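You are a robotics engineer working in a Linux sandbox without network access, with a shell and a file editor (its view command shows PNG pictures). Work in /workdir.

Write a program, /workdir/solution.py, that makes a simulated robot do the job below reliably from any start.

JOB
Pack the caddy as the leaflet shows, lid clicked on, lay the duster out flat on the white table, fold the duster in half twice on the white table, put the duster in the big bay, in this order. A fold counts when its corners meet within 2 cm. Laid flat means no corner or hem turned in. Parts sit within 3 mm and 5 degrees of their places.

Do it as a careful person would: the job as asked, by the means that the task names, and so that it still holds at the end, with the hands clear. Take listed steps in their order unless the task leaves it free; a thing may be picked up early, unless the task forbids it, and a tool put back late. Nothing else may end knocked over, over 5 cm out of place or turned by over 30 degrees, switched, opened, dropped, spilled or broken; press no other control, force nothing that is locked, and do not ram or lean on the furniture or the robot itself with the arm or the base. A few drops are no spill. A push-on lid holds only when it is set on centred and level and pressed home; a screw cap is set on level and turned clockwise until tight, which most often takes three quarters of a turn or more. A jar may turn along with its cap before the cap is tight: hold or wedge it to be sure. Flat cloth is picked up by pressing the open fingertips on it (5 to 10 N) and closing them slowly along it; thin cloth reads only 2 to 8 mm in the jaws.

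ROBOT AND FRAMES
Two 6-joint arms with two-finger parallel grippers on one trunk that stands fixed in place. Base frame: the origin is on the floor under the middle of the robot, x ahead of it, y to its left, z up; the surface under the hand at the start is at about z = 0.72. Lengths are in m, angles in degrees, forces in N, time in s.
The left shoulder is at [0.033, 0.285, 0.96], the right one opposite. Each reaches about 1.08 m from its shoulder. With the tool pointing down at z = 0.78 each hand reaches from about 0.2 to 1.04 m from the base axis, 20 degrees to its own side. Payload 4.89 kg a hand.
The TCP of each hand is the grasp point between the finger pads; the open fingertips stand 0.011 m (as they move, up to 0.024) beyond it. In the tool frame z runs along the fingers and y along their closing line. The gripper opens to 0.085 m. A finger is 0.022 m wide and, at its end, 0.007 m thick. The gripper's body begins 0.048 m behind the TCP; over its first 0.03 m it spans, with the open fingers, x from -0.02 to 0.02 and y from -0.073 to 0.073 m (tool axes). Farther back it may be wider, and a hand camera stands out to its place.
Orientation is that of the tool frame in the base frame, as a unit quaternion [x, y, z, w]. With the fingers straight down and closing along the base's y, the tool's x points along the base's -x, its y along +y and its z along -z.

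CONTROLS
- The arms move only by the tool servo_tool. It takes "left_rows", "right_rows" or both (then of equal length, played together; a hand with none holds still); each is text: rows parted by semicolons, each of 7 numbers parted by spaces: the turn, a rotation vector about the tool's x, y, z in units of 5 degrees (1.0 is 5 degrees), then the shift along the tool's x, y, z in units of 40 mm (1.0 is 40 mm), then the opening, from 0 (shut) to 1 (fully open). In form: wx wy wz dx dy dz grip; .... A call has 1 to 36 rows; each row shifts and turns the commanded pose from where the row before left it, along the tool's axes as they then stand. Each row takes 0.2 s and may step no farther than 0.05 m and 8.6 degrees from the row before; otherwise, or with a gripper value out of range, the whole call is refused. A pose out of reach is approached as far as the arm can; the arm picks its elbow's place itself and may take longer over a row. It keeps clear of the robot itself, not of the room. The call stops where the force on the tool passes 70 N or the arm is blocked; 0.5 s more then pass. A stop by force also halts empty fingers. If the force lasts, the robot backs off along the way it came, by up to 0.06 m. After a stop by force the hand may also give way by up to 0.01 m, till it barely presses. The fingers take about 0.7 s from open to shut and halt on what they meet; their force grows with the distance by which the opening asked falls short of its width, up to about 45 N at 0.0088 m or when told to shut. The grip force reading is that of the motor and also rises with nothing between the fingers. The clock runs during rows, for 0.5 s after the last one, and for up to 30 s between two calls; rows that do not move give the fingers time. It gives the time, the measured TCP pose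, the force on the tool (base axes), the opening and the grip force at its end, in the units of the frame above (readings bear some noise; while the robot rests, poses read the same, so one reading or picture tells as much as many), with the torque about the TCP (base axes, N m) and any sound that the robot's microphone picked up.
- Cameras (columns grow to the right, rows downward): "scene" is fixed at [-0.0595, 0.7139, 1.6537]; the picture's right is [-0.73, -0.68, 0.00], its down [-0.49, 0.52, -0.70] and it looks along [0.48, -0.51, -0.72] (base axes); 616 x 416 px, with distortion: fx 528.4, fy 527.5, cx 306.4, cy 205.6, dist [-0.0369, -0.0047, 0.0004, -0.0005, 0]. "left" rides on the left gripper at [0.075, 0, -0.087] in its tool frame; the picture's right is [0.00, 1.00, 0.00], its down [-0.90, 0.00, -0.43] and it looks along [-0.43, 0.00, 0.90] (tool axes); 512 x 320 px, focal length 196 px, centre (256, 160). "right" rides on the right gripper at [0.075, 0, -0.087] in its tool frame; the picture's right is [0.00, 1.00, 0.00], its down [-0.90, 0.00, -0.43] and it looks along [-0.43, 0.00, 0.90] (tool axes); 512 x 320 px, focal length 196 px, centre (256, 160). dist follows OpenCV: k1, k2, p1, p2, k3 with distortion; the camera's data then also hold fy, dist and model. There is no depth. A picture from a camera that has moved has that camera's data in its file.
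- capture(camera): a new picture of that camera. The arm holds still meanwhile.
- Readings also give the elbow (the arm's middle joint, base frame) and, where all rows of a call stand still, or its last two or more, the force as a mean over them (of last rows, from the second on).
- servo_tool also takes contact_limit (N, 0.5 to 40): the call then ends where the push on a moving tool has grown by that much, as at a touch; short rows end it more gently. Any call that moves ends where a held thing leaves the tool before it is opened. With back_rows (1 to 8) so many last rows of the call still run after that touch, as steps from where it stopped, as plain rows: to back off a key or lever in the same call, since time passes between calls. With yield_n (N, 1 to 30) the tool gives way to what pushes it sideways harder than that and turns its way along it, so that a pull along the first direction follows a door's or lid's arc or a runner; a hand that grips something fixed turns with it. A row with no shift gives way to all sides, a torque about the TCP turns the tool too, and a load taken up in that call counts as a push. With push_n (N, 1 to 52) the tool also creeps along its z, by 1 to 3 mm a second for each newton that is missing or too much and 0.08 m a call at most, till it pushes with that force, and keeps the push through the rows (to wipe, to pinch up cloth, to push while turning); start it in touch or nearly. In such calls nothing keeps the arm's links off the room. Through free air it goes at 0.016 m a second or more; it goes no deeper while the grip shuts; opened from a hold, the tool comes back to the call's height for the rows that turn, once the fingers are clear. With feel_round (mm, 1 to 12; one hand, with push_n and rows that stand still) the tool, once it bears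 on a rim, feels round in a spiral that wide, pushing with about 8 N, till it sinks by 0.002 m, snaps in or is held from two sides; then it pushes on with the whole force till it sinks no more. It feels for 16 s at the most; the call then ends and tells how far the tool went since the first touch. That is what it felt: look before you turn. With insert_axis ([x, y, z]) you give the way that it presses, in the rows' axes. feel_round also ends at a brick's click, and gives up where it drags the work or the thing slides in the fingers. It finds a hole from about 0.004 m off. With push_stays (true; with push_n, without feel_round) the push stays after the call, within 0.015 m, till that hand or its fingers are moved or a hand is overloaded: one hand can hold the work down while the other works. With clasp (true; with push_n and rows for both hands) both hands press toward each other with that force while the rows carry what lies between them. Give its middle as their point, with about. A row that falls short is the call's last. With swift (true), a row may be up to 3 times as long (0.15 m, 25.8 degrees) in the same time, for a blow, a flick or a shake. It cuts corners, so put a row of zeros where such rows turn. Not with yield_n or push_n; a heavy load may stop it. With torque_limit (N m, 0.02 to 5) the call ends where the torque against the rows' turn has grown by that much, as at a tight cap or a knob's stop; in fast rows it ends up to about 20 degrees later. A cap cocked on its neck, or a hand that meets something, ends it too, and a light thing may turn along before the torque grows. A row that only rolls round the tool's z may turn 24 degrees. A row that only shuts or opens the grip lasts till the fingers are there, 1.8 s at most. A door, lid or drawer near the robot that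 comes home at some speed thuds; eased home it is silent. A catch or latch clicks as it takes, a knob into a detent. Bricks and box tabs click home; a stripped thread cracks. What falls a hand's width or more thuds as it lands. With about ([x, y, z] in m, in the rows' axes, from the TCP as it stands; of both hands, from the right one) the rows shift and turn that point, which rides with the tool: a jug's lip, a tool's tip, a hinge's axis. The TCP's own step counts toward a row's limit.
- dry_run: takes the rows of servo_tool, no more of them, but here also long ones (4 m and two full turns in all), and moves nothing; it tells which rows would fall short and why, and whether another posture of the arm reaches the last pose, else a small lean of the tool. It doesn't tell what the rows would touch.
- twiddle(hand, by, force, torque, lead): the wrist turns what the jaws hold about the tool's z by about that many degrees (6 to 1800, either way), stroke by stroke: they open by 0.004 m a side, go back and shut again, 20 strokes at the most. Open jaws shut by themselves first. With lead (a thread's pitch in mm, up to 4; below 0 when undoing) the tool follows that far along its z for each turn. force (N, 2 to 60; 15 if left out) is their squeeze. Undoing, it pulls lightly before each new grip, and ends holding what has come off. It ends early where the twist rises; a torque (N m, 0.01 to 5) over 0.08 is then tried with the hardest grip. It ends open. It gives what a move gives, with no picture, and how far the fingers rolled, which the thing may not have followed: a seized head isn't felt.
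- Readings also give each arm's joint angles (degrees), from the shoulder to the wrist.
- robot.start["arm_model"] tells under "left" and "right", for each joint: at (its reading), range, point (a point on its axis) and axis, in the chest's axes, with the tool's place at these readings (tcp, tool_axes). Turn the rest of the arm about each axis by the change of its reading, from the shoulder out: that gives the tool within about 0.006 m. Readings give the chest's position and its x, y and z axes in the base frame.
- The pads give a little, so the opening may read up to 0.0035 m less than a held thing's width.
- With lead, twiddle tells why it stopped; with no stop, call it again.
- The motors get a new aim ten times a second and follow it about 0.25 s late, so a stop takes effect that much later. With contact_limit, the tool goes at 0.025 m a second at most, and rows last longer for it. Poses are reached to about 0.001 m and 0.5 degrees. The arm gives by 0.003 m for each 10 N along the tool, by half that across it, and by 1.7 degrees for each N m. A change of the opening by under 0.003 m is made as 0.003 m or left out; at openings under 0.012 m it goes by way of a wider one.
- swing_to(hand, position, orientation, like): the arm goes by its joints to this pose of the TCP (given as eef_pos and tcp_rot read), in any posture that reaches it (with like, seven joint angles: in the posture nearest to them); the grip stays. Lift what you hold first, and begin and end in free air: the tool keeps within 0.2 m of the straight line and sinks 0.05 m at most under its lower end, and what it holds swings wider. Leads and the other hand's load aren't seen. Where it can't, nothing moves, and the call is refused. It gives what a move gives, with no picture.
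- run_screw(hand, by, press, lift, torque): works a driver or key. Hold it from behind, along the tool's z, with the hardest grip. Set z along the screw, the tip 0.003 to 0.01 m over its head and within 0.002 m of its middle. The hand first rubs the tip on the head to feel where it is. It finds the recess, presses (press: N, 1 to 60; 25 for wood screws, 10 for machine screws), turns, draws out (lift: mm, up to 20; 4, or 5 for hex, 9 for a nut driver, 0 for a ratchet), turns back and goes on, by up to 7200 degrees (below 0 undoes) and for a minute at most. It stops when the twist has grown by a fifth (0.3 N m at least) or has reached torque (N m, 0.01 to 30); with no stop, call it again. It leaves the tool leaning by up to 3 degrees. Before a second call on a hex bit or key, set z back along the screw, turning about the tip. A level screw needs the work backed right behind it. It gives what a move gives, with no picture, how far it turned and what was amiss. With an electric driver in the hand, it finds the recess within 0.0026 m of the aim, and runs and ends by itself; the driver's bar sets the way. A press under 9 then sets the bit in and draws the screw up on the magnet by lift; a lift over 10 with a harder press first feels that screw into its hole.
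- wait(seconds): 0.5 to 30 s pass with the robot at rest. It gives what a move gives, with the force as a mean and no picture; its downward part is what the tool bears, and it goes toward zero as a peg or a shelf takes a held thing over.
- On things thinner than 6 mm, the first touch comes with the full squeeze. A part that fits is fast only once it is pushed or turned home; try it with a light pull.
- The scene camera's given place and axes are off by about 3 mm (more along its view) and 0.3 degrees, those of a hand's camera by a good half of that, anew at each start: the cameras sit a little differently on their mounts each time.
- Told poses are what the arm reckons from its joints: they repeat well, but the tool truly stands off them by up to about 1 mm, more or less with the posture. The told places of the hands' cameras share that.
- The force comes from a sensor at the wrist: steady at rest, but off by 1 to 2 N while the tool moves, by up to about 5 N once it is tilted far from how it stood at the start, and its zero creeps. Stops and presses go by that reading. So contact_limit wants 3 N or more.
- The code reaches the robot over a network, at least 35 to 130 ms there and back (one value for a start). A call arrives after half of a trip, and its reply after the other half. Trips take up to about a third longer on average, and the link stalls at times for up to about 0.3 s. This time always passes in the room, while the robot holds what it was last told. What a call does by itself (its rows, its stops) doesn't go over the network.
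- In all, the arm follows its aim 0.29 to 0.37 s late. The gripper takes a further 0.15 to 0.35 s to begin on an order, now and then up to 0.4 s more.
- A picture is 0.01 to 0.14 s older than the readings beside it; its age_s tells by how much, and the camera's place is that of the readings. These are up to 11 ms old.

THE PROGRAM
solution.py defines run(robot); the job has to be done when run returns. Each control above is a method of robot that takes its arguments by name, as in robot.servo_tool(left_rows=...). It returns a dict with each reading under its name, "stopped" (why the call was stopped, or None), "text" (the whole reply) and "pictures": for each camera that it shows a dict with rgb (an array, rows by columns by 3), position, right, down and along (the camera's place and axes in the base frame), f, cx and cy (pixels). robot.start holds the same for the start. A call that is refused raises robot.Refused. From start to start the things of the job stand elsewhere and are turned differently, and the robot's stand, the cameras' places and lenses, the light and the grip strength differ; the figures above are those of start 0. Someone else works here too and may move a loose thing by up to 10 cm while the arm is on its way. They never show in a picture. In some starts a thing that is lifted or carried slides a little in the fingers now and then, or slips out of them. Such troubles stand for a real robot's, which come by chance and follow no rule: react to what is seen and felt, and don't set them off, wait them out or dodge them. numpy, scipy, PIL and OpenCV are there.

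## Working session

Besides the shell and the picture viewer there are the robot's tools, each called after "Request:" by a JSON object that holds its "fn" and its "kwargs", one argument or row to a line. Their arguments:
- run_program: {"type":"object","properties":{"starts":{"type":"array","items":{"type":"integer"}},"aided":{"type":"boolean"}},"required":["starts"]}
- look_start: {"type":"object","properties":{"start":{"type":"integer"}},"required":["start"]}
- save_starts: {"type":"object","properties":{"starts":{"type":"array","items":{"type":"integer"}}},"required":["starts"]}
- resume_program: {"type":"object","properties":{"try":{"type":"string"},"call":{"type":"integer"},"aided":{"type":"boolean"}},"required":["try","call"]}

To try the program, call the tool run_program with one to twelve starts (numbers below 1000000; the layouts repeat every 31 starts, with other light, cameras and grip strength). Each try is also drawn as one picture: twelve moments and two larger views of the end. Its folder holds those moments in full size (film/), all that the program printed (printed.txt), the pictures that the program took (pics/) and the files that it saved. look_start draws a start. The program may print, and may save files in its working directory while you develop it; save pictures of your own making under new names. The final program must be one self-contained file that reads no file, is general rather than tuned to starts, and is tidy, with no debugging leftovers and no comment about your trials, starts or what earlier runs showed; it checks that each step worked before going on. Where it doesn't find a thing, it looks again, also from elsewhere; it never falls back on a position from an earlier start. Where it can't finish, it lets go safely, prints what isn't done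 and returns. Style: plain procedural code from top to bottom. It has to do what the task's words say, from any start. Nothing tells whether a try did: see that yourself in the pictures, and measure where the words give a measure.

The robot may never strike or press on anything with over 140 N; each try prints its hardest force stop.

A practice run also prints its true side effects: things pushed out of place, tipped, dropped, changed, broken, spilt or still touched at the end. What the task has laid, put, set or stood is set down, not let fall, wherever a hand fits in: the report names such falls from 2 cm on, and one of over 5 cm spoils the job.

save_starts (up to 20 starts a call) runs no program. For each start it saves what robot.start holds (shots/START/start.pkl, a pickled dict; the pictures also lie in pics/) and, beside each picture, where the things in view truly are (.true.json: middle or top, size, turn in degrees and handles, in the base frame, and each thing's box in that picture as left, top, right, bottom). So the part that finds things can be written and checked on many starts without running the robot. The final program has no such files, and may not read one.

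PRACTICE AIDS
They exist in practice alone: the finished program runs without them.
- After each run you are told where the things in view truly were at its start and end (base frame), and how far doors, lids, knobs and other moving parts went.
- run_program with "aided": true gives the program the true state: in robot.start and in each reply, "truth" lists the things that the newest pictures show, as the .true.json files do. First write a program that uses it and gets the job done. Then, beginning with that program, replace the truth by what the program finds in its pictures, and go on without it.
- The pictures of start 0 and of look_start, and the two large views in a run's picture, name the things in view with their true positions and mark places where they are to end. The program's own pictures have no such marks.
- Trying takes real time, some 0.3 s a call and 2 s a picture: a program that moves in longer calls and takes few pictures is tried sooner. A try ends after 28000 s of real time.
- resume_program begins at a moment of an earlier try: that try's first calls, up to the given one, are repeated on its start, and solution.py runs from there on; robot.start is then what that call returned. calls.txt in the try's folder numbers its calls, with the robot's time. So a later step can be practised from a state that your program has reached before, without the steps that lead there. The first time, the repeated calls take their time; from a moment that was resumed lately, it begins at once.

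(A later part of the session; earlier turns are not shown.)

```bash
cd /workdir; cat src/a_motion.py src/b_pictures.py
```

```text
"""Pack the polishing caddy, then lay out the duster, fold it twice and put it in the big bay."""
import math

import cv2
import numpy as np
from scipy import ndimage
from scipy.optimize import least_squares
from scipy.spatial.transform import Rotation

HANDS = ("left", "right")
SIDE = {"left": 1.0, "right": -1.0}
TABLE_Z = 0.72
FULL_OPEN = 0.085
CAMERA_ON_TOOL = np.array([0.075, 0.0, -0.087])

# What the program knows: the newest readings, what each hand was last told, and what it has seen.
now = {}


class Trouble(Exception):
    """A step that could not be done."""


# ---------------------------------------------------------------- geometry
# A pose is [x, y, z, yaw, lean x, lean y]: the TCP, the turn about the fingers' axis (0: closing
# along the base's y), and the degrees by which the fingers point ahead and to the left of down.

def unit(v):
    v = np.asarray(v, float)
    return v / max(np.linalg.norm(v), 1e-12)


def length(v):
    return float(np.linalg.norm(v))


def heading(v):
    return math.degrees(math.atan2(v[1], v[0]))


def toward(degrees):
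    return np.array([math.cos(math.radians(degrees)), math.sin(math.radians(degrees))])


def leftward(v):
    return np.array([-v[1], v[0]])


def wrap(angle, period=360.0):
    return (angle + period / 2) % period - period / 2


def turn(vector_in_degrees):
    return Rotation.from_rotvec(vector_in_degrees, degrees=True).as_matrix()


def pose(xy, z, yaw=0.0, lean=(0.0, 0.0)):
    return np.array([xy[0], xy[1], z, yaw, lean[0], lean[1]], float)


def raised(p, by):
    return p + [0, 0, by, 0, 0, 0]


def at_height(p, z):
    return raised(p, z - p[2])


def shifted(p, by):
    return p + [by[0], by[1], 0, 0, 0, 0]


def spun(v, degrees):
    v, (c, s) = np.asarray(v, float), toward(degrees)
    return np.stack([c * v[..., 0] - s * v[..., 1], s * v[..., 0] + c * v[..., 1]], -1)


def axes(p):
    return turn([p[5], -p[4], 0]) @ turn([0, 0, p[3]]) @ np.diag([-1.0, 1.0, -1.0])


def pose_from_axes(position, frame, near_yaw):
    z = frame[:, 2]
    lean = unit(z[:2]) * math.degrees(math.atan2(length(z[:2]), -z[2]))
    upright = turn([lean[1], -lean[0], 0]).T @ frame
    return pose(position, position[2], near_yaw + wrap(heading(-upright[:, 0]) - near_yaw), lean)


def tip_length(width):
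    """How far the fingertips stand beyond the TCP at an opening; they swing on an arc."""
    return math.sqrt(0.057 ** 2 - (width / 2 - 0.006) ** 2) - 0.0327


def tips_pose(xy, z, yaw, lean, gap):
    """The pose that puts the lowest edge of the fingertips at height z over xy."""
    p = pose(xy, z, yaw, lean)
    frame = axes(p)
    p[:3] -= frame[:, 2] * tip_length(gap)
    return raised(p, 0.011 * abs(frame[2, 0]) + (gap / 2 + 0.007) * abs(frame[2, 1]))


def arm_stretch(hand, p):
    """For a pose: how far the wrist is from the shoulder, and the angle of the last joint."""
    frame = axes(p)
    wrist = p[:3] - 0.242 * frame[:, 2] - now["shoulder"][hand]
    offset = math.degrees(math.asin(min(1.0, 0.134 / length(wrist[:2]))))
    ahead = toward(heading(wrist) + SIDE[hand] * offset)
    across = np.append(leftward(ahead), 0.0)
    link = unit(np.cross(frame[:, 2], across))
    inner = wrist - 0.1 * link
    roll = math.degrees(math.atan2(-link @ frame[:, 1], -link @ frame[:, 0]))
    rough = p[3] - heading(ahead)
    return math.hypot(inner[:2] @ ahead, inner[2]), rough + wrap(roll - rough)


def reachable(hand, p):
    stretch, roll = arm_stretch(hand, p)
    return 0.165 < stretch < 0.805 and abs(roll) < 168


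def outward(hand, p):
    return unit(p[:2] - now["shoulder"][hand][:2])


def leaned_to_reach(hand, p):
    """The pose, with the fingers pointing away from the shoulder or toward it as far as is needed to reach it."""
    way = outward(hand, p) * (1 if arm_stretch(hand, p)[0] > 0.5 else -1)
    for extra in range(0, 46, 3):
        leaned = np.concatenate([p[:4], p[4:] + extra * way])
        if 0.16 < arm_stretch(hand, leaned)[0] < 0.8:
            break
    return leaned


def level_poses(hand, xy, z, yaw, gap, lean=(0.0, 0.0), stroke=(0.0, 0.0), most=35):
    """The poses that have both fingertips level over xy and stay in reach through a stroke, the most upright first."""
    for extra in sorted(range(-most, most + 1, 5), key=abs):
        p = tips_pose(xy, z, yaw, np.array(lean) + toward(yaw) * extra, gap)
        if reachable(hand, p) and reachable(hand, shifted(p, stroke)):
            yield p


def level_pose(*arguments):
    return next(level_poses(*arguments), None)


def rest_pose(hand):
    return pose([0.45, 0.45 if hand == "left" else -0.57], 1.08)


# ---------------------------------------------------------------- moving

def note(reply):
    now.update({key: value for key, value in reply.items() if key != "pictures"})
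    now["clicks"] += sum(sound in line for line in reply.get("text", "").splitlines() if line.startswith("heard")
                         for sound in ("snap", "click"))
    return reply


def where(hand):
    frame = Rotation.from_quat(now[hand + "_tcp_rot"]).as_matrix()
    return pose_from_axes(np.array(now[hand + "_eef_pos"]), frame, now["yaw"][hand])


def tips(hand):
    p = where(hand)
    return p[:3] + axes(p)[:, 2] * tip_length(width(hand))


def width(hand):
    return now[hand + "_grip_width"]


def force(hand):
    return np.array(now[hand + "_force"])


def row_text(a, b, opening):
    frame = axes(a)
    spin = Rotation.from_matrix(frame.T @ axes(b)).as_rotvec(degrees=True) / 5
    shift = frame.T @ (b[:3] - a[:3]) / 0.04
    return " ".join("%.5f" % v for v in (*spin, *shift, min(1.0, max(0.0, opening / FULL_OPEN))))


def play(robot, paths, **options):
    """Play, for each hand, a list of (pose, opening), one a row. Gives why it stopped, or None."""
    count = len(next(iter(paths.values())))
    last = {hand: where(hand) for hand in paths}
    for first in range(0, count, 36):
        rows = {}
        for hand, path in paths.items():
            texts = []
            for p, opening in path[first:first + 36]:
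                texts.append(row_text(last[hand], p, opening))
                last[hand], now["opening"][hand] = p, opening
            rows[hand + "_rows"] = ";".join(texts)
        reply = note(robot.servo_tool(**rows, **options))
        for hand in paths:
            now["yaw"][hand] = (now["yaw"][hand] + last[hand][3]) / 2
            now["yaw"][hand] = where(hand)[3]
        if reply["stopped"]:
            return reply["stopped"]
    return None


def move(robot, routes, speed=0.22, rest=0, opening=None, **options):
    """Move the hands together through their lists of poses, with a soft start and end."""
    routes = {hand: np.vstack([where(hand), route]) for hand, route in routes.items()}
    cost = np.zeros(len(next(iter(routes.values()))) - 1)
    for route in routes.values():
        legs = np.diff(route, axis=0)
        turning = np.abs(legs[:, 3]) + np.linalg.norm(legs[:, 4:], axis=1)
        cost = np.maximum(cost, np.maximum(np.linalg.norm(legs[:, :3], axis=1) / (0.2 * speed), turning / 8.3))
    marks = np.concatenate([[0.0], np.cumsum(cost + 1e-6)])
    strides = np.ones(max(1, math.ceil(marks[-1])))
    if marks[-1] > 2:
        strides = np.concatenate([[0.5], strides[1:], [0.5]])
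    times = np.cumsum(np.concatenate([strides, np.zeros(rest)])) / strides.sum() * marks[-1]
    paths = {}
    for hand, route in routes.items():
        gap = now["opening"][hand] if opening is None else opening
        paths[hand] = [(p, gap) for p in np.stack([np.interp(times, marks, c) for c in route.T], 1)]
    return play(robot, paths, **options)


def miss(hand, p):
    """How far the hand is from a pose, with 1 degree counted as 1 mm."""
    error = where(hand) - p
    return max(length(error[:3]), length(error[3:]) / 1000)


def go(robot, routes, **options):
    """Move through free air and make sure that the hands got there."""
    stopped = move(robot, routes, **options)
    ends = {hand: np.atleast_2d(route)[-1] for hand, route in routes.items()}
    if not stopped and any(miss(hand, end) > 0.006 for hand, end in ends.items()):
        stopped = move(robot, ends, **{**options, "rest": 1})
    if stopped or any(miss(hand, end) > 0.008 for hand, end in ends.items()):
        raise Trouble("the arm did not get where it was sent" + (" (%s)" % stopped if stopped else ""))


def set_jaws(robot, hands, opening, rows=1, **options):
    paths = {}
    for hand in hands:
        gaps = np.linspace(min(width(hand), FULL_OPEN), opening, rows + 1)[1:]
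        paths[hand] = [(where(hand), gap) for gap in gaps]
    return play(robot, paths, **options)


def begin(robot):
    now.clear()
    now.update({"clicks": 0, "places": {}, "feet": {}, "in holder": {"brush", "stick"}, "packed": [], "jaws off": 0.0, "felt": 0.0})
    note(robot.start)
    now["mount"] = {hand: np.zeros(6) for hand in HANDS}
    now["yaw"] = {hand: 0.0 for hand in HANDS}
    now["opening"] = {hand: FULL_OPEN for hand in HANDS}
    chest = np.array(robot.start["chest position"])
    now["shoulder"] = {hand: chest + [0.06, 0.42 * SIDE[hand], 0.0] for hand in HANDS}


# ---------------------------------------------------------------- pictures

def snap(robot, hand):
    """A picture from a hand's camera, with the hand's pose and a mask of what its gripper leaves free."""
    view = dict(robot.capture(camera=hand)["pictures"][hand])
    view["hand"], view["pose"], view["width"] = hand, where(hand), width(hand)
    view = remounted(view, now["mount"][hand])
    view["free"] = gripper_free(view)
    view["colour"] = balanced(view)
    return view


def remounted(view, error):
    """The view from a camera that sits off by this shift (m) and turn (degrees) in its own axes."""
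    frame = np.stack([view["right"], view["down"], view["along"]], 1).astype(float)
    right, down, along = (frame @ turn(error[3:])).T
    return dict(view, position=view["position"] + frame @ error[:3], right=right, down=down, along=along)


def gripper_free(view):
    """Where in a hand's picture the gripper itself is not."""
    rows, columns = view["rgb"].shape[:2]
    half = view["width"] / 2
    reach = tip_length(view["width"])
    hidden = np.zeros((rows, columns), np.uint8)
    frame, tcp = axes(view["pose"]), view["pose"][:3]
    pad = [(x, y, z) for x in (-0.014, 0.014) for y in (half - 0.002, half + 0.011) for z in (reach + 0.003, -0.02)]
    link = [(x, y, z) for x in (-0.016, 0.018) for y, z in ((half - 0.003, reach - 0.03), (half + 0.022, reach - 0.026),
                                                           (0.075, -0.06), (0.012, -0.055))]
    body = [(x, y, z) for x in (-0.03, 0.022) for y in (0.0, 0.045) for z in (-0.046, -0.06)]
    for part in (pad, link, body):
        for side in (-1, 1):
            points = project(view, tcp + (np.array(part) * [1, side, 1]) @ frame.T)
            cv2.fillConvexPoly(hidden, cv2.convexHull(np.round(points).astype(np.int32)), 1)
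    return hidden == 0


def balanced(view):
    """The picture's colours, scaled so that the white table reads about (1, 1, 1)."""
    rgb = view["rgb"].astype(np.float32)
    pixels = rgb[view["free"]][::7]
    red, green, blue = pixels.T
    total = red + green + blue + 1
    pale = (np.abs((red - blue) / total - 0.04) < 0.085) & (np.abs((2 * green - red - blue) / total) < 0.05) & (blue > 70)
    if pale.mean() > 0.1:
        now["white", view["hand"]] = np.median(pixels[pale], axis=0)
    return rgb / now.get(("white", view["hand"]), np.float32([195, 183, 170]))


def project(view, points):
    """The pixels (column, row) at which points of the base frame show."""
    d = np.asarray(points, float) - view["position"]
    depth = np.maximum(d @ view["along"], 1e-3)
    return np.stack([view["f"] * (d @ view["right"]) / depth + view["cx"] - 0.5,
                     view["f"] * (d @ view["down"]) / depth + view["cy"] - 0.5], -1)


def on_level(view, pixels, z):
    """The points at height z that show at these pixels."""
    pixels = np.asarray(pixels, float)
    rays = (view["along"] + (pixels[..., :1] + 0.5 - view["cx"]) / view["f"] * view["right"]
            + (pixels[..., 1:] + 0.5 - view["cy"]) / view["f"] * view["down"])
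    return view["position"] + rays * (z - view["position"][2]) / np.minimum(rays[..., 2:], -1e-3)


def make_grid(low, high, cell):
    """A map of the table: rows run along x and columns along y."""
    shape = np.ceil((np.array(high[:2]) - low[:2]) / cell).astype(int)
    return {"low": np.array(low[:2], float), "cell": cell, "shape": tuple(shape)}


def grid_places(grid, cells=None):
    cells = np.moveaxis(np.indices(grid["shape"]), 0, -1) if cells is None else np.asarray(cells, float)
    return grid["low"] + cells * grid["cell"]


def grid_sample(grid, values, places, outside=0.0):
    cells = (np.asarray(places, float)[..., :2] - grid["low"]) / grid["cell"]
    return ndimage.map_coordinates(values.astype(np.float32), np.moveaxis(np.atleast_2d(cells), -1, 0),
                                   order=1, cval=outside)


def with_height(places, z):
    places = np.asarray(places, float)[..., :2]
    return np.concatenate([places, np.full(places.shape[:-1] + (1,), z)], -1)


def from_above(view, grid, z):
    """A picture redrawn on a map at height z, and the cells that it really shows."""
    pixels = project(view, with_height(grid_places(grid), z)).astype(np.float32)
    colour = cv2.remap(view["colour"], pixels[..., 0], pixels[..., 1], cv2.INTER_LINEAR)
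    seen = cv2.remap(view["free"].astype(np.float32), pixels[..., 0], pixels[..., 1], cv2.INTER_LINEAR) > 0.999
    return colour, seen


def viewpoint(hand, target, height, yaw=0.0, slant=0.0):
    """A pose from which the camera, this high over the target, has it in the picture's clear upper part."""
    ahead = toward(yaw)
    for back in np.arange(0.0, 0.5, 0.03):
        away = unit(np.array(target[:2]) - now["shoulder"][hand][:2])
        camera = np.append(target[:2] - ahead * height * math.tan(math.radians(slant)) - away * back, TABLE_Z + height)
        sight = np.array(target[:2]) - camera[:2]
        p = pose(camera, 0.0, yaw, unit(sight) * math.degrees(math.atan2(length(sight), height)) - 10 * ahead)
        p[:3] = camera - axes(p) @ CAMERA_ON_TOOL
        if arm_stretch(hand, p)[0] < 0.8:
            break
    return p
```

```bash
cd /workdir; cat src/f_duster.py
```

```text
# ---------------------------------------------------------------- handling cloth
# A grip is where to pinch: "at" is where the jaws meet, "out" the way they close along and "gap" their opening.
# In a scoop the inner finger stands still at that place and the outer one brings the cloth to it.
# A lay takes one grip a hand, lifts the cloth till it hangs and draws it down onto the table again.

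def run_up(grip):
    """From where the jaws meet to where their middle is while they are open."""
    return grip["out"] * grip["gap"] / 2 * grip["scoop"]


def lay_poses(lay, middle, z, share=1.0, placing=False):
    """The hands' poses with the held cloth about `middle`, turned by a share of the lay's spin."""
    poses = {}
    for hand, offset in lay["offsets"].items():
        offset = spun(offset, lay["spin"] * share)
        lean = -unit(offset) * lay["apart"] - lay["way"] * lay["tip"] * placing
        spot = (middle + offset, z, lay["poses"][hand][3] + lay["spin"] * share)
        stroke = spun(lay["grips"][hand]["out"], lay["spin"]) * lay["stroke"] / 2
        poses[hand] = level_pose(hand, *spot, 0.0, lean, stroke) if placing else leaned_to_reach(hand, tips_pose(*spot, lean, 0.0))
    return poses


def landing_of(lay):
    """The last stations of a lay. Where a flap hangs beyond the jaws, they first draw back so that it trails outward."""
    ends, flap = lay_poses(lay, lay["goal"], lay["floor"], placing=True), lay["flap"]
    if any(p is None for p in ends.values()):
        return [ends]
    high = flap + 0.008
    steps = ((0.7 * high, 0, high), (0.7 * high, 0.9 * flap, 0.45 * flap), (0.7 * high, 1.2 * flap, 0.007), (0, 0, 0.004))
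    return [{hand: raised(shifted(p, -lay["way"] * back - spun(lay["grips"][hand]["out"], lay["spin"]) * inward), z) for hand, p in ends.items()}
            for back, inward, z in (steps if flap else ((0.014, 0, 0.016), (0, 0, 0.008)))]


def span_of(lay):
    return 2 * max(map(length, lay["offsets"].values()))


def with_span(lay, span):
    return dict(lay, offsets={hand: unit(offset) * span / 2 for hand, offset in lay["offsets"].items()})


def lay_stations(lay):
    """The stations of a lay: up and over to where the cloth hangs, then down to the goal."""
    lay = dict(lay, goal=lay["goal"] - [0.0, max(0.0, span_of(lay) - 0.25) / 2 * abs(lay["way"][0])])
    top, start = lay["floor"] + lay["hang"] + 0.025, lay["goal"] - lay["way"] * lay["run"]
    up = [lay_poses(lay, lay["middle"], top - 0.2 * lay["hang"], 0.0)]
    up += [lay_poses(lay, lay["middle"] + (start - lay["middle"]) * share, top, share) for share in (0.34, 0.67, 1.0)]
    return up, [lay_poses(lay, start + lay["way"] * 0.35 * lay["run"], top - 0.25 * (top - lay["floor"]))] + landing_of(lay)


def has_room(p, grip):
    return clearance(*gripper_balls(shifted(p, run_up(grip)), grip["gap"] + 0.016), []) > 0.006


def hands_apart(lay):
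    """Whether the two hands stay clear of each other at their grips and where they lay the cloth down."""
    for poses in (lay["poses"], lay_poses(lay, lay["goal"], lay["floor"], placing=True)):
        (left, left_radii), (right, right_radii) = [gripper_balls(p, lay["grips"][hand]["gap"]) for hand, p in poses.items()]
        if (np.linalg.norm(left[:, None] - right, axis=2) - left_radii[:, None] - right_radii).min() < 0.012:
            return False
    return True


def plan_lay(grips, lead, way, goal, hang, **details):
    """Plan a lay after which the cloth's direction `lead` points along `way`. Gives None where the arms cannot do it."""
    middle = np.mean([grip["at"] for grip in grips.values()], axis=0)
    offsets = {hand: grip["at"] - middle for hand, grip in grips.items()}
    lay = {"grips": grips, "middle": middle, "offsets": offsets, "way": way, "goal": goal, "spin": wrap(heading(way) - heading(lead)),
           "hang": hang, "run": hang + 0.06, "floor": TABLE_Z, "apart": 0.0, "tip": 0.0, "stroke": STROKE, "flap": CORNER_INSET + 0.006,
           "poses": {}, "cost": 0.0, **details}
    if len(grips) == 2:
        line = wrap(heading(offsets["left"]) - 90)
        if abs(line) > 110 or abs(line + lay["spin"]) > 80:
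            return None
        lay["apart"], lay["cost"] = float(np.clip((0.22 - span_of(lay)) * 150, 0, 15)), abs(line) / 90
    for hand, grip in grips.items():
        options = []
        for yaw in wrap(heading(grip["out"]) - 90, 180) + np.array([-180, 0, 180]):
            start = level_pose(hand, grip["at"], TABLE_Z + 0.007, yaw, grip["gap"], -unit(offsets[hand]) * lay["apart"], run_up(grip))
            end = None if start is None else lay_poses(dict(lay, poses={hand: start}, offsets={hand: offsets[hand]}), goal, lay["floor"], placing=True)[hand]
            if end is not None and toward(yaw) @ offsets[hand] <= max(0.0, span_of(lay) - 0.2) and has_room(start, grip):
                options.append((max(abs(yaw), abs(end[3])) / 180 + (length(start[4:]) + length(end[4:])) / 40, start))
        if not options:
            return None
        cost, lay["poses"][hand] = min(options, key=lambda option: option[0])
        lay["cost"] += cost
    if len(grips) == 2 and not hands_apart(lay):
        return None
    while not all(reachable(hand, p) for hand, p in lay_poses(lay, goal - way * lay["run"], lay["floor"] + hang + 0.025).items()):
        lay["run"], lay["cost"] = lay["run"] - 0.02, lay["cost"] + 0.1
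        if lay["run"] < 0.8 * hang:
            return None
    return lay


def routes_of(stations):
    return {hand: [station[hand] for station in stations] for hand in stations[0]}


def approach(poses):
    """The stations that bring the hands over these poses; an idle hand goes to rest."""
    return [{hand: leaned_to_reach(hand, at_height(where(hand), max(0.92, where(hand)[2]))) for hand in HANDS},
            {hand: leaned_to_reach(hand, at_height(poses[hand], 0.92)) if hand in poses else rest_pose(hand) for hand in HANDS},
            {hand: raised(poses[hand], 0.05) if hand in poses else rest_pose(hand) for hand in HANDS}]


def arms_can(robot, lay):
    """Ask the robot whether its arms get through all the stations of a lay."""
    up, down = lay_stations(lay)
    if any(p is None for station in down for p in station.values()):
        return False
    rows = {}
    for hand in HANDS:
        route = [station.get(hand, rest_pose(hand)) for station in approach(lay["poses"]) + [lay["poses"]] + up + down]
        route = [where(hand)] + [p for a, b in zip(route, route[1:]) for p in (a, (a + b) / 2)] + route[-1:]
        rows[hand + "_rows"] = ";".join(row_text(a, b, 0.04) for a, b in zip(route, route[1:]))
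    try:
        return "fall short" not in robot.dry_run(**rows)["text"]
    except robot.Refused:
        return False


def first_possible(robot, lays):
    lays = sorted((lay for lay in lays if lay), key=lambda lay: lay["cost"])
    return next((lay for lay in lays[:14] if arms_can(robot, lay)), None)


def press(robot, hand, p, gap, push):
    """Set the fingertips down on the cloth and keep them pressed there."""
    go(robot, {hand: [raised(p, 0.012), p]}, opening=gap, speed=0.15)
    play(robot, {hand: [(p, gap)] * 5}, push_n=push, push_stays=True)


def pinch(robot, hand, p, grip):
    """Press the open fingertips on the cloth and scoop slowly. Tells whether cloth is between them."""
    start = shifted(p, run_up(grip))
    go(robot, {hand: [raised(start, 0.012), start]}, opening=grip["gap"], speed=0.15)
    closing = [(start + (p - start) * share, grip["gap"] * (1 - share)) for share in np.arange(1, PINCH_ROWS + 1) / PINCH_ROWS]
    play(robot, {hand: [(start, grip["gap"])] * 4 + closing}, push_n=PINCH_PUSH)
    move(robot, {hand: raised(where(hand), 0.006)}, opening=0.0, rest=1)
    log("PINCH", hand, grip["gap"], PINCH_PUSH, width(hand))  # dev
    return width(hand) > 0.0008


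def scoop_in_turn(robot, lay):
    """Pinch with one hand after the other, wider and farther in where nothing is caught. Gives the lay as the hands then stand."""
    places = {}
    for hand, grip in lay["grips"].items():
        for more in (0.0, 0.008, 0.016):
            inward = -grip["out"] * 1.4 * more
            if more and width(hand) > 0.0005:
                smooth(robot, hand, grip["out"], grip["gap"])
            if more:
                go(robot, {hand: raised(where(hand), 0.015)}, opening=grip["gap"] + more, rest=2)
            lay = dict(lay, poses={**lay["poses"], hand: shifted(lay["poses"][hand], inward / (1 + (more > 0.01)))})
            if len(lay["grips"]) == 2 and not hands_apart(lay):
                break
            if pinch(robot, hand, lay["poses"][hand], dict(grip, gap=grip["gap"] + more)):
                places[hand] = grip["at"] + inward
                break
        if hand not in places:
            raise Trouble("the pinch did not take")
    middle = np.mean(list(places.values()), axis=0)
    return dict(lay, middle=middle, offsets={hand: place - middle for hand, place in places.items()})


def pinch_together(robot, lay):
    """Press both hands' open fingertips on the cloth and close them at once, so that it is drawn in evenly."""
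    gap, paths = lay["grips"]["left"]["gap"], {}
    for hand, p in lay["poses"].items():
        press(robot, hand, p, gap, FOLD_PUSH)
    count = round(gap / 0.0032)
    for hand in HANDS:
        p, paths[hand] = where(hand), []
        for row in range(1, count + 4):
            asked, reached = [gap * np.clip(1 - late / count, 0, 1) for late in (row, row - 1.5)]
            back = axes(p)[:, 2] * (tip_length(gap) - tip_length(reached))
            paths[hand].append((raised(p + [*back, 0, 0, 0], 0.0012 * max(0, row - count)), asked))
    play(robot, paths)
    move(robot, {hand: raised(where(hand), 0.003) for hand in HANDS}, opening=0.0, rest=1)
    for hand in HANDS: log("PINCH", hand, gap, FOLD_PUSH, width(hand)); snap(robot, hand)  # dev


def reach_for(robot, lay):
    now["opening"].update({hand: grip["gap"] for hand, grip in lay["grips"].items()})
    go(robot, routes_of(approach(lay["poses"])))


def carry_out(robot, lay, stretch=False):
    """Lift the pinched cloth and lay it on the table, still held. With `stretch` the hands first part till it is taut."""
    lay = with_span(lay, max(0.0, span_of(lay) - lay.get("slack", SLACK)))
    up, down = lay_stations(lay)
    go(robot, routes_of(up), speed=0.18)
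    now["duster"] = now["spot"]
    if stretch:
        middle = (tips("left") + tips("right")) / 2
        move(robot, lay_poses(with_span(lay, 0.41), middle[:2], middle[2]), speed=0.012, contact_limit=3)
        log("SPAN", span_of(lay), length((tips("left") - tips("right"))[:2]))  # dev
        stretched = lay_stations(with_span(lay, length((tips("left") - tips("right"))[:2]) - 0.012))
        if all(p is not None for station in stretched[1] for p in station.values()):
            up, down = stretched
    go(robot, up[-1], rest=3)
    if min(width(hand) for hand in lay["grips"]) < 0.0005 or any(p is None for station in down for p in station.values()):
        raise Trouble("the duster slipped")
    go(robot, routes_of(down[:2]), speed=0.14)
    if len(down) > 3: go(robot, routes_of(down[2:4]), speed=0.04); down = down[2:]  # dev
    go(robot, routes_of(down[2:]), speed=0.04, rest=1)
    for hand in lay["grips"]: snap(robot, hand)  # dev


def smooth(robot, hand, out, stroke):
    """Press the shut fingertips down and open them: the inner one pins the cloth and the outer one strokes it outward."""
    p = where(hand)
    path = [(p, 0.0)] * 3
    for gap in np.linspace(0.0, stroke, 9)[1:]:
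        path.append((p + np.append(np.append(out * gap / 2, 0.0) + axes(p)[:, 2] * (tip_length(0.0) - tip_length(gap)), [0, 0, 0]), gap))
    play(robot, {hand: path + path[-1:]}, push_n=SPREAD_PUSH)


def smooth_out(robot, lay):
    """Let go of a lay by smoothing out the pleats that the pinches made."""
    for hand, grip in lay["grips"].items():
        smooth(robot, hand, spun(grip["out"], lay["spin"]), lay["stroke"])
    move(robot, {hand: leaned_to_reach(hand, raised(where(hand), 0.04)) for hand in lay["grips"]})


def slip_off(robot, lay):
    """Open the jaws a little and draw them off a fold, forward and up."""
    set_jaws(robot, lay["grips"], 0.02)
    move(robot, {hand: [raised(shifted(where(hand), lay["way"] * ahead), up) for ahead, up in ((0.016, 0.012), (0.025, 0.07))]
                 for hand in lay["grips"]}, speed=0.08)


def drop_everything(robot):
    """Put down whatever cloth is held, and lift the hands."""
    holding = [hand for hand in HANDS if 0.0005 < width(hand) and now["opening"][hand] < 0.001]
    if any(tips(hand)[2] > TABLE_Z + 0.04 for hand in holding):
        way = now["spot"] - np.mean([tips(hand)[:2] for hand in holding], axis=0)
        routes = {hand: [where(hand), leaned_to_reach(hand, shifted(where(hand), way))] if hand in holding else
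                  [leaned_to_reach(hand, at_height(where(hand), max(0.92, where(hand)[2]))), rest_pose(hand)] for hand in HANDS}
        move(robot, routes, speed=0.15)
        move(robot, {hand: raised(where(hand), min(0.0, TABLE_Z + 0.015 - tips(hand)[2])) for hand in holding}, speed=0.15)
    set_jaws(robot, HANDS, 0.04, 2)
    move(robot, {hand: leaned_to_reach(hand, at_height(where(hand), max(0.86, where(hand)[2]))) for hand in HANDS})


# ---------------------------------------------------------------- laying the duster out

def overhead(robot, spot, height=0.5, yaw=0.0):
    routes = {"left": rest_pose("left"), "right": viewpoint("right", spot, height, yaw)}
    go(robot, {hand: [leaned_to_reach(hand, at_height(where(hand), max(where(hand)[2], 0.92))), p] for hand, p in routes.items()},
       opening=FULL_OPEN, rest=1)
    return snap(robot, "right")


def find_work_spot(robot):
    """Note the middle of a clear stretch of the white table, as near to both arms as can be."""
    caddy = now["places"]["caddy"][:2]
    grid = make_grid(caddy + [-0.45, -1.0], caddy + [0.55, -0.13], 0.005)
    clear = np.zeros(grid["shape"], bool)
    for ahead in (-0.08, 0.16):
        colour, seen = from_above(overhead(robot, caddy + [ahead, -0.46]), grid, TABLE_Z)
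        white = (np.abs(depth_and_hue(colour)[0]) < 0.13) & (colour.mean(-1) > 0.45)
        clear |= seen & (white | ndimage.binary_dilation(yellowness(colour) > 0.5, iterations=3))
    clear = ndimage.binary_fill_holes(clear) & ~ndimage.binary_opening(~clear, iterations=2)
    now["heap"] = None
    for room in ((84, 88), (80, 80), (72, 72)):
        spots = grid_places(grid)[ndimage.minimum_filter(clear, room, mode="constant")]
        if len(spots):
            now["spot"] = now["duster"] = spots[np.argmin(np.linalg.norm(spots - [0.47, 0.1], axis=1))]
            log("SPOT", now["spot"], now["spot"] - TRUTH.get("white table", {"top": [0, 0]})["top"][:2], room)  # dev
            return
    raise Trouble("there is no room on the table for the duster")


def shows_whole(view, outline):
    rim = with_height(outline + 0.008 * np.array([unit(point) for point in outline - outline.mean(0)]), CLOTH_Z)
    return sample(view["free"], project(view, rim)).min() > 0.99


def look_at_duster(robot, yaw=0.0):
    """The duster's outline, seen whole from above if that can be had."""
    outline = None
    for height in (0.49, 0.52, 0.6):
        view = overhead(robot, now["duster"], height, yaw)
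        outline = duster_outline([view], now["duster"], 0.45)
        if outline is not None:
            now["duster"] = (outline.min(0) + outline.max(0)) / 2
            if shows_whole(view, outline):
                break
    if outline is None:
        raise Trouble("the duster is not to be seen")
    return outline


def corner_doubt(corner):
    """Near 0 for a clean corner of the duster; larger where it looks more like the end of a fold."""
    return abs(corner["angle"] - 90) / 20 + corner["blunt"] / 0.004 + corner["crooked"] / 0.002


def edge_grip(outline, near, out, gap):
    """A grip with its outer finger just on the cloth, where a line through `near` along `out` leaves it."""
    band = outline[(np.abs((outline - near) @ leftward(out)) < 0.0015) & (np.abs((outline - near) @ out) < 0.07)]
    edge = near if len(band) == 0 else near + out * ((band - near) @ out).max()
    return {"at": edge - out * (CORNER_INSET + gap), "out": out, "gap": gap, "scoop": True}


def hem_ends(outline, corner, way):
    """From a corner, the point of the outline that is farthest along one of its hems, and how good a line the two make."""
    walk = outline[(corner["index"] + way * np.arange(min(480, len(outline) * 2 // 3))) % len(outline)]
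    along = fit_line(walk[4:max(60, int(1000 * corner["hems"][way < 0]))])[1]
    forward, inward = (walk - corner["point"]) @ along, (walk - corner["point"]) @ leftward(along) * way
    worth = np.where(np.hypot(forward, inward) < DUSTER_SIDE + 0.012, forward - np.abs(inward), -1.0)
    worth += 0.5 * np.minimum.accumulate(np.minimum(0.0, inward + 0.01 + 0.08 * forward))
    best = int(np.argmax(worth))
    return walk[best], float(worth[best])


def opening_lays(outline):
    """Two-handed lays by a corner and a point as far as can be along one of its hems."""
    lays, corners = [], outline_corners(outline)
    for corner in corners:
        for side in (1, -1):
            end, worth = hem_ends(outline, corner, side)
            along, whole = unit(end - corner["point"]), worth > 0.28
            lead = -side * leftward(along)
            if not whole and any(other["angle"] < 110 and length(other["point"] - end) < 0.03 for other in corners):
                end = end - along * 0.03
            cost = corner_doubt(corner) + (DUSTER_SIDE - worth) / 0.05
            cost += 2.5 * all(any(length(point - held) < 0.08 for held in now["held"]) for point in (end, corner["point"]))
            if length(end - corner["point"]) < 0.17 or cost > 11:
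                continue
            for dearer, skew in enumerate((SKEW, 0)):
                outs = [spun(lead, -side * skew), spun(lead, side * skew * whole)]
                ends = [point + inward * 0.018 * (out @ lead > 0.9) for point, inward, out in zip((corner["point"], end), (along, -along), outs)]
                grips = [edge_grip(outline, point, out, PINCH_GAP) for point, out in zip(ends, outs)]
                for left, right in (grips, grips[::-1]):
                    ahead = -leftward(unit(left["at"] - right["at"]))
                    way = np.array([math.copysign(1.0, ahead @ lead), 0.0])
                    lay = plan_lay({"left": left, "right": right}, ahead * way[0], way, now["spot"] + way * (0.138 - 0.7 * CORNER_INSET), 0.325 - 0.7 * CORNER_INSET, run=0.36)
                    if lay:
                        lays.append(dict(lay, cost=lay["cost"] / 3 + cost + 1.5 * dearer, note=(corner_doubt(corner), worth, skew)))
    return lays


def dragging_lays(outline):
    """One-handed lays that draw the duster out by a corner, so that the corner opposite trails free."""
    lays, way = [], np.array([0.0, -1.0])
    for corner in outline_corners(outline):
        grip = edge_grip(outline, corner["point"], corner["out"], PINCH_GAP)
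        for twist in (0, 60, -60, 120, -120):
            lay = plan_lay({"right": grip}, spun(corner["out"], twist), way, now["spot"] + way * 0.24, 0.42, run=0.45)
            if lay:
                jutting = length(corner["point"] - outline.mean(0))
                lays.append(dict(lay, cost=lay["cost"] / 2 + corner_doubt(corner) - jutting / 0.05 + abs(twist) / 60, note=(corner_doubt(corner), twist)))
    return lays


def is_flat(sheet, leeway=1.0):
    return (np.abs(sheet["sides"] - DUSTER_SIDE).max() < 0.012 * leeway and sheet["corner gaps"].max() < 0.01 * leeway
            and sheet["hem gaps"].max() < 0.007 * leeway and 1 - sheet["area"] / DUSTER_SIDE ** 2 < 0.05 * leeway)


def skew_of(sheet):
    """By how much the first diagonal is longer than the second."""
    points = (sheet["corners"] + sheet["tips"]) / 2
    return length(points[0] - points[2]) - length(points[1] - points[3])


def square_up(robot, sheet):
    """Put a fingertip on each end of the shorter diagonal and draw them apart."""
    skew = skew_of(sheet)
    ends = sorted(sheet["tips"][int(skew > 0)::2], key=lambda end: -end[1])
    poses, pulls = {}, {}
    for hand, end, other in zip(HANDS, ends, ends[::-1]):
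        out = unit(end - other)
        pulls[hand] = out * (abs(skew) / 4 + SQUARE_MORE)
        options = [level_pose(hand, end - out * 0.024, TABLE_Z + 0.006, yaw, 0.0, (0.0, 0.0), pulls[hand]) for yaw in range(-90, 91, 30)]
        options = [p for p in options if p is not None and clearance(*gripper_balls(p, 0.0), []) > 0.006]
        if not options:
            raise Trouble("the duster's corner is out of reach")
        poses[hand] = min(options, key=lambda p: length(p[4:]) + abs(p[3]) / 30)
    log("SQUARE", skew, *poses.values())  # dev
    now["opening"].update({hand: 0.0 for hand in HANDS})
    go(robot, routes_of(approach(poses)))
    for hand, p in poses.items():
        press(robot, hand, p, 0.0, 5)
    move(robot, {hand: shifted(where(hand), pull) for hand, pull in pulls.items()}, speed=0.015, rest=2)
    move(robot, {hand: leaned_to_reach(hand, raised(where(hand), 0.04)) for hand in HANDS})


def lay_out_flat(robot):
    """Lay the duster again and again till it is flat; the longer it gets no better, the more freely the grips are chosen."""
    chance, best, stalled, squarings, last, now["held"] = np.random.default_rng(0), 0.0, 0, 0, None, []
    for count in range(ROUNDS):
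        outline = look_at_duster(robot)
        sheet = fit_sheet(outline)
        log("SHEET", last, sheet["area"] / DUSTER_SIDE ** 2, sheet["sides"], sheet["corner gaps"], sheet["hem gaps"])  # dev
        log("SKEW", skew_of(sheet), true_skew(sheet))  # dev
        flat = is_flat(sheet, 1.0 if count < ROUNDS - 3 else 1.5)
        if flat and (abs(skew_of(sheet)) < 0.006 or squarings >= 3):
            return sheet
        try:
            if flat:
                last, squarings = "square", squarings + 1
                square_up(robot, sheet)
                continue
            stalled = 0 if sheet["area"] > min(best + 0.004, 0.08) else stalled + 1
            best = max(best - 0.002, sheet["area"])
            dearer = 20 if last == "drag" else 8 - min(stalled, 2)
            lays = opening_lays(outline) + [dict(lay, cost=lay["cost"] + dearer) for lay in dragging_lays(outline)]
            lay = first_possible(robot, [dict(lay, cost=lay["cost"] + chance.uniform(0, min(stalled, 4))) for lay in lays])
            if lay is None:
                raise Trouble("the duster is out of reach")
            log_lay(lay)  # dev
            last = "drag" if len(lay["grips"]) == 1 else "lay"
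            reach_for(robot, lay)
            carry_out(robot, scoop_in_turn(robot, lay), stretch=last == "lay" and sheet["area"] < 0.8 * DUSTER_SIDE ** 2)
            now["held"] = [tips(hand)[:2] for hand in lay["grips"]]
            smooth_out(robot, lay)
        except Trouble as trouble:
            log("TROUBLE", trouble)  # dev
            drop_everything(robot)
    raise Trouble("the duster would not lie flat")


# ---------------------------------------------------------------- folding

def measure_sheet(robot):
    """The sheet as seen from two opposite sides, which cancels the error in how the camera sits."""
    first, second = [fit_sheet(look_at_duster(robot, yaw)) for yaw in (-90.0, 90.0)]
    order = min((np.roll(np.arange(4), k) for k in range(4)), key=lambda order: length(first["corners"] - second["corners"][order]))
    sheet = dict(first, corners=(first["corners"] + second["corners"][order]) / 2, sides=(first["sides"] + second["sides"][order]) / 2)
    log("SHEET2", sheet["area"] / DUSTER_SIDE ** 2, sheet["sides"], sheet["corner gaps"], sheet["hem gaps"], second["middle"] - first["middle"], sheet["corners"])  # dev
    return sheet


def folding_lays(sheet, ways, gap):
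    """Lays that take the middle line across the sheet's length, so that its two halves hang together."""
    middles = (sheet["corners"] + np.roll(sheet["corners"], -1, axis=0)) / 2
    lays = []
    for i in np.flatnonzero(sheet["sides"] > sheet["sides"].max() - 0.05):
        line = unit(middles[i] - middles[i - 2])
        ends = {"left": middles[i] - line * FOLD_INSET, "right": middles[i - 2] + line * (FOLD_INSET + 0.004)}
        grips = {hand: {"at": at, "out": leftward(line), "gap": gap, "scoop": False} for hand, at in ends.items()}
        for preference, way in enumerate(ways):
            for lead in (leftward(line), -leftward(line)):
                lay = plan_lay(grips, lead, toward(way), now["spot"] + toward(way) * 0.06, DUSTER_SIDE / 2 - gap / 2,
                               tip=FOLD_TIP, flap=0.0, stroke=0.0, slack=0.004, run=0.26)
                if lay:
                    lays.append(dict(lay, cost=lay["cost"] + preference / 2, note=(way,)))
    return lays


def fold_in_half(robot, sheet, ways, gap, least):
    for _ in range(3):
        lay = first_possible(robot, folding_lays(sheet, ways, gap))
        if lay is None:
            raise Trouble("the duster's middle line is out of reach")
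        log_lay(lay)  # dev
        reach_for(robot, lay)
        pinch_together(robot, lay)
        if all(least < width(hand) < 0.0055 for hand in HANDS):
            carry_out(robot, lay)
            slip_off(robot, lay)
            now["spine"] = lay["way"]
            return measure_sheet(robot)
        log("TROUBLE", "fold pinch no good")  # dev
        for hand in HANDS:
            smooth(robot, hand, np.zeros(2), gap + 0.006)
        move(robot, {hand: leaned_to_reach(hand, raised(where(hand), 0.04)) for hand in HANDS})
        sheet = measure_sheet(robot)
    raise Trouble("the duster could not be pinched for folding")


# ---------------------------------------------------------------- into the bay

def put_in_bay(robot, sheet):
    """Take the folded duster by its last fold and draw it down into the bay."""
    caddy = now["places"]["caddy"]
    middles = (sheet["corners"] + np.roll(sheet["corners"], -1, axis=0)) / 2
    i = int(np.argmax(middles @ now["spine"]))
    out = -leftward(unit(sheet["corners"][i - 3] - sheet["corners"][i]))
    grip = {"at": middles[i] - out * BAY_BITE, "out": out, "gap": BAY_BITE + 0.014, "scoop": True}
    ways = [toward(caddy[2] - 90), toward(caddy[2] + 90)]
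    lays = [plan_lay({"left": grip}, out, way, in_base(caddy, BAY_MIDDLE) + way * 0.063, 0.2, run=0.24, floor=0.725,
                     tip=BAY_TIP, flap=0.0, stroke=0.0, note=(0,)) for way in ways]
    lay = first_possible(robot, lays)
    if lay is None:
        raise Trouble("the folded duster is out of reach")
    log_lay(lay)  # dev
    reach_for(robot, lay)
    carry_out(robot, scoop_in_turn(robot, lay))
    set_jaws(robot, ["left"], 0.022)
    move(robot, {"left": raised(where("left"), 0.1)}, speed=0.08)
    look_over(robot, in_base(caddy, BAY_MIDDLE), 0.42)
```

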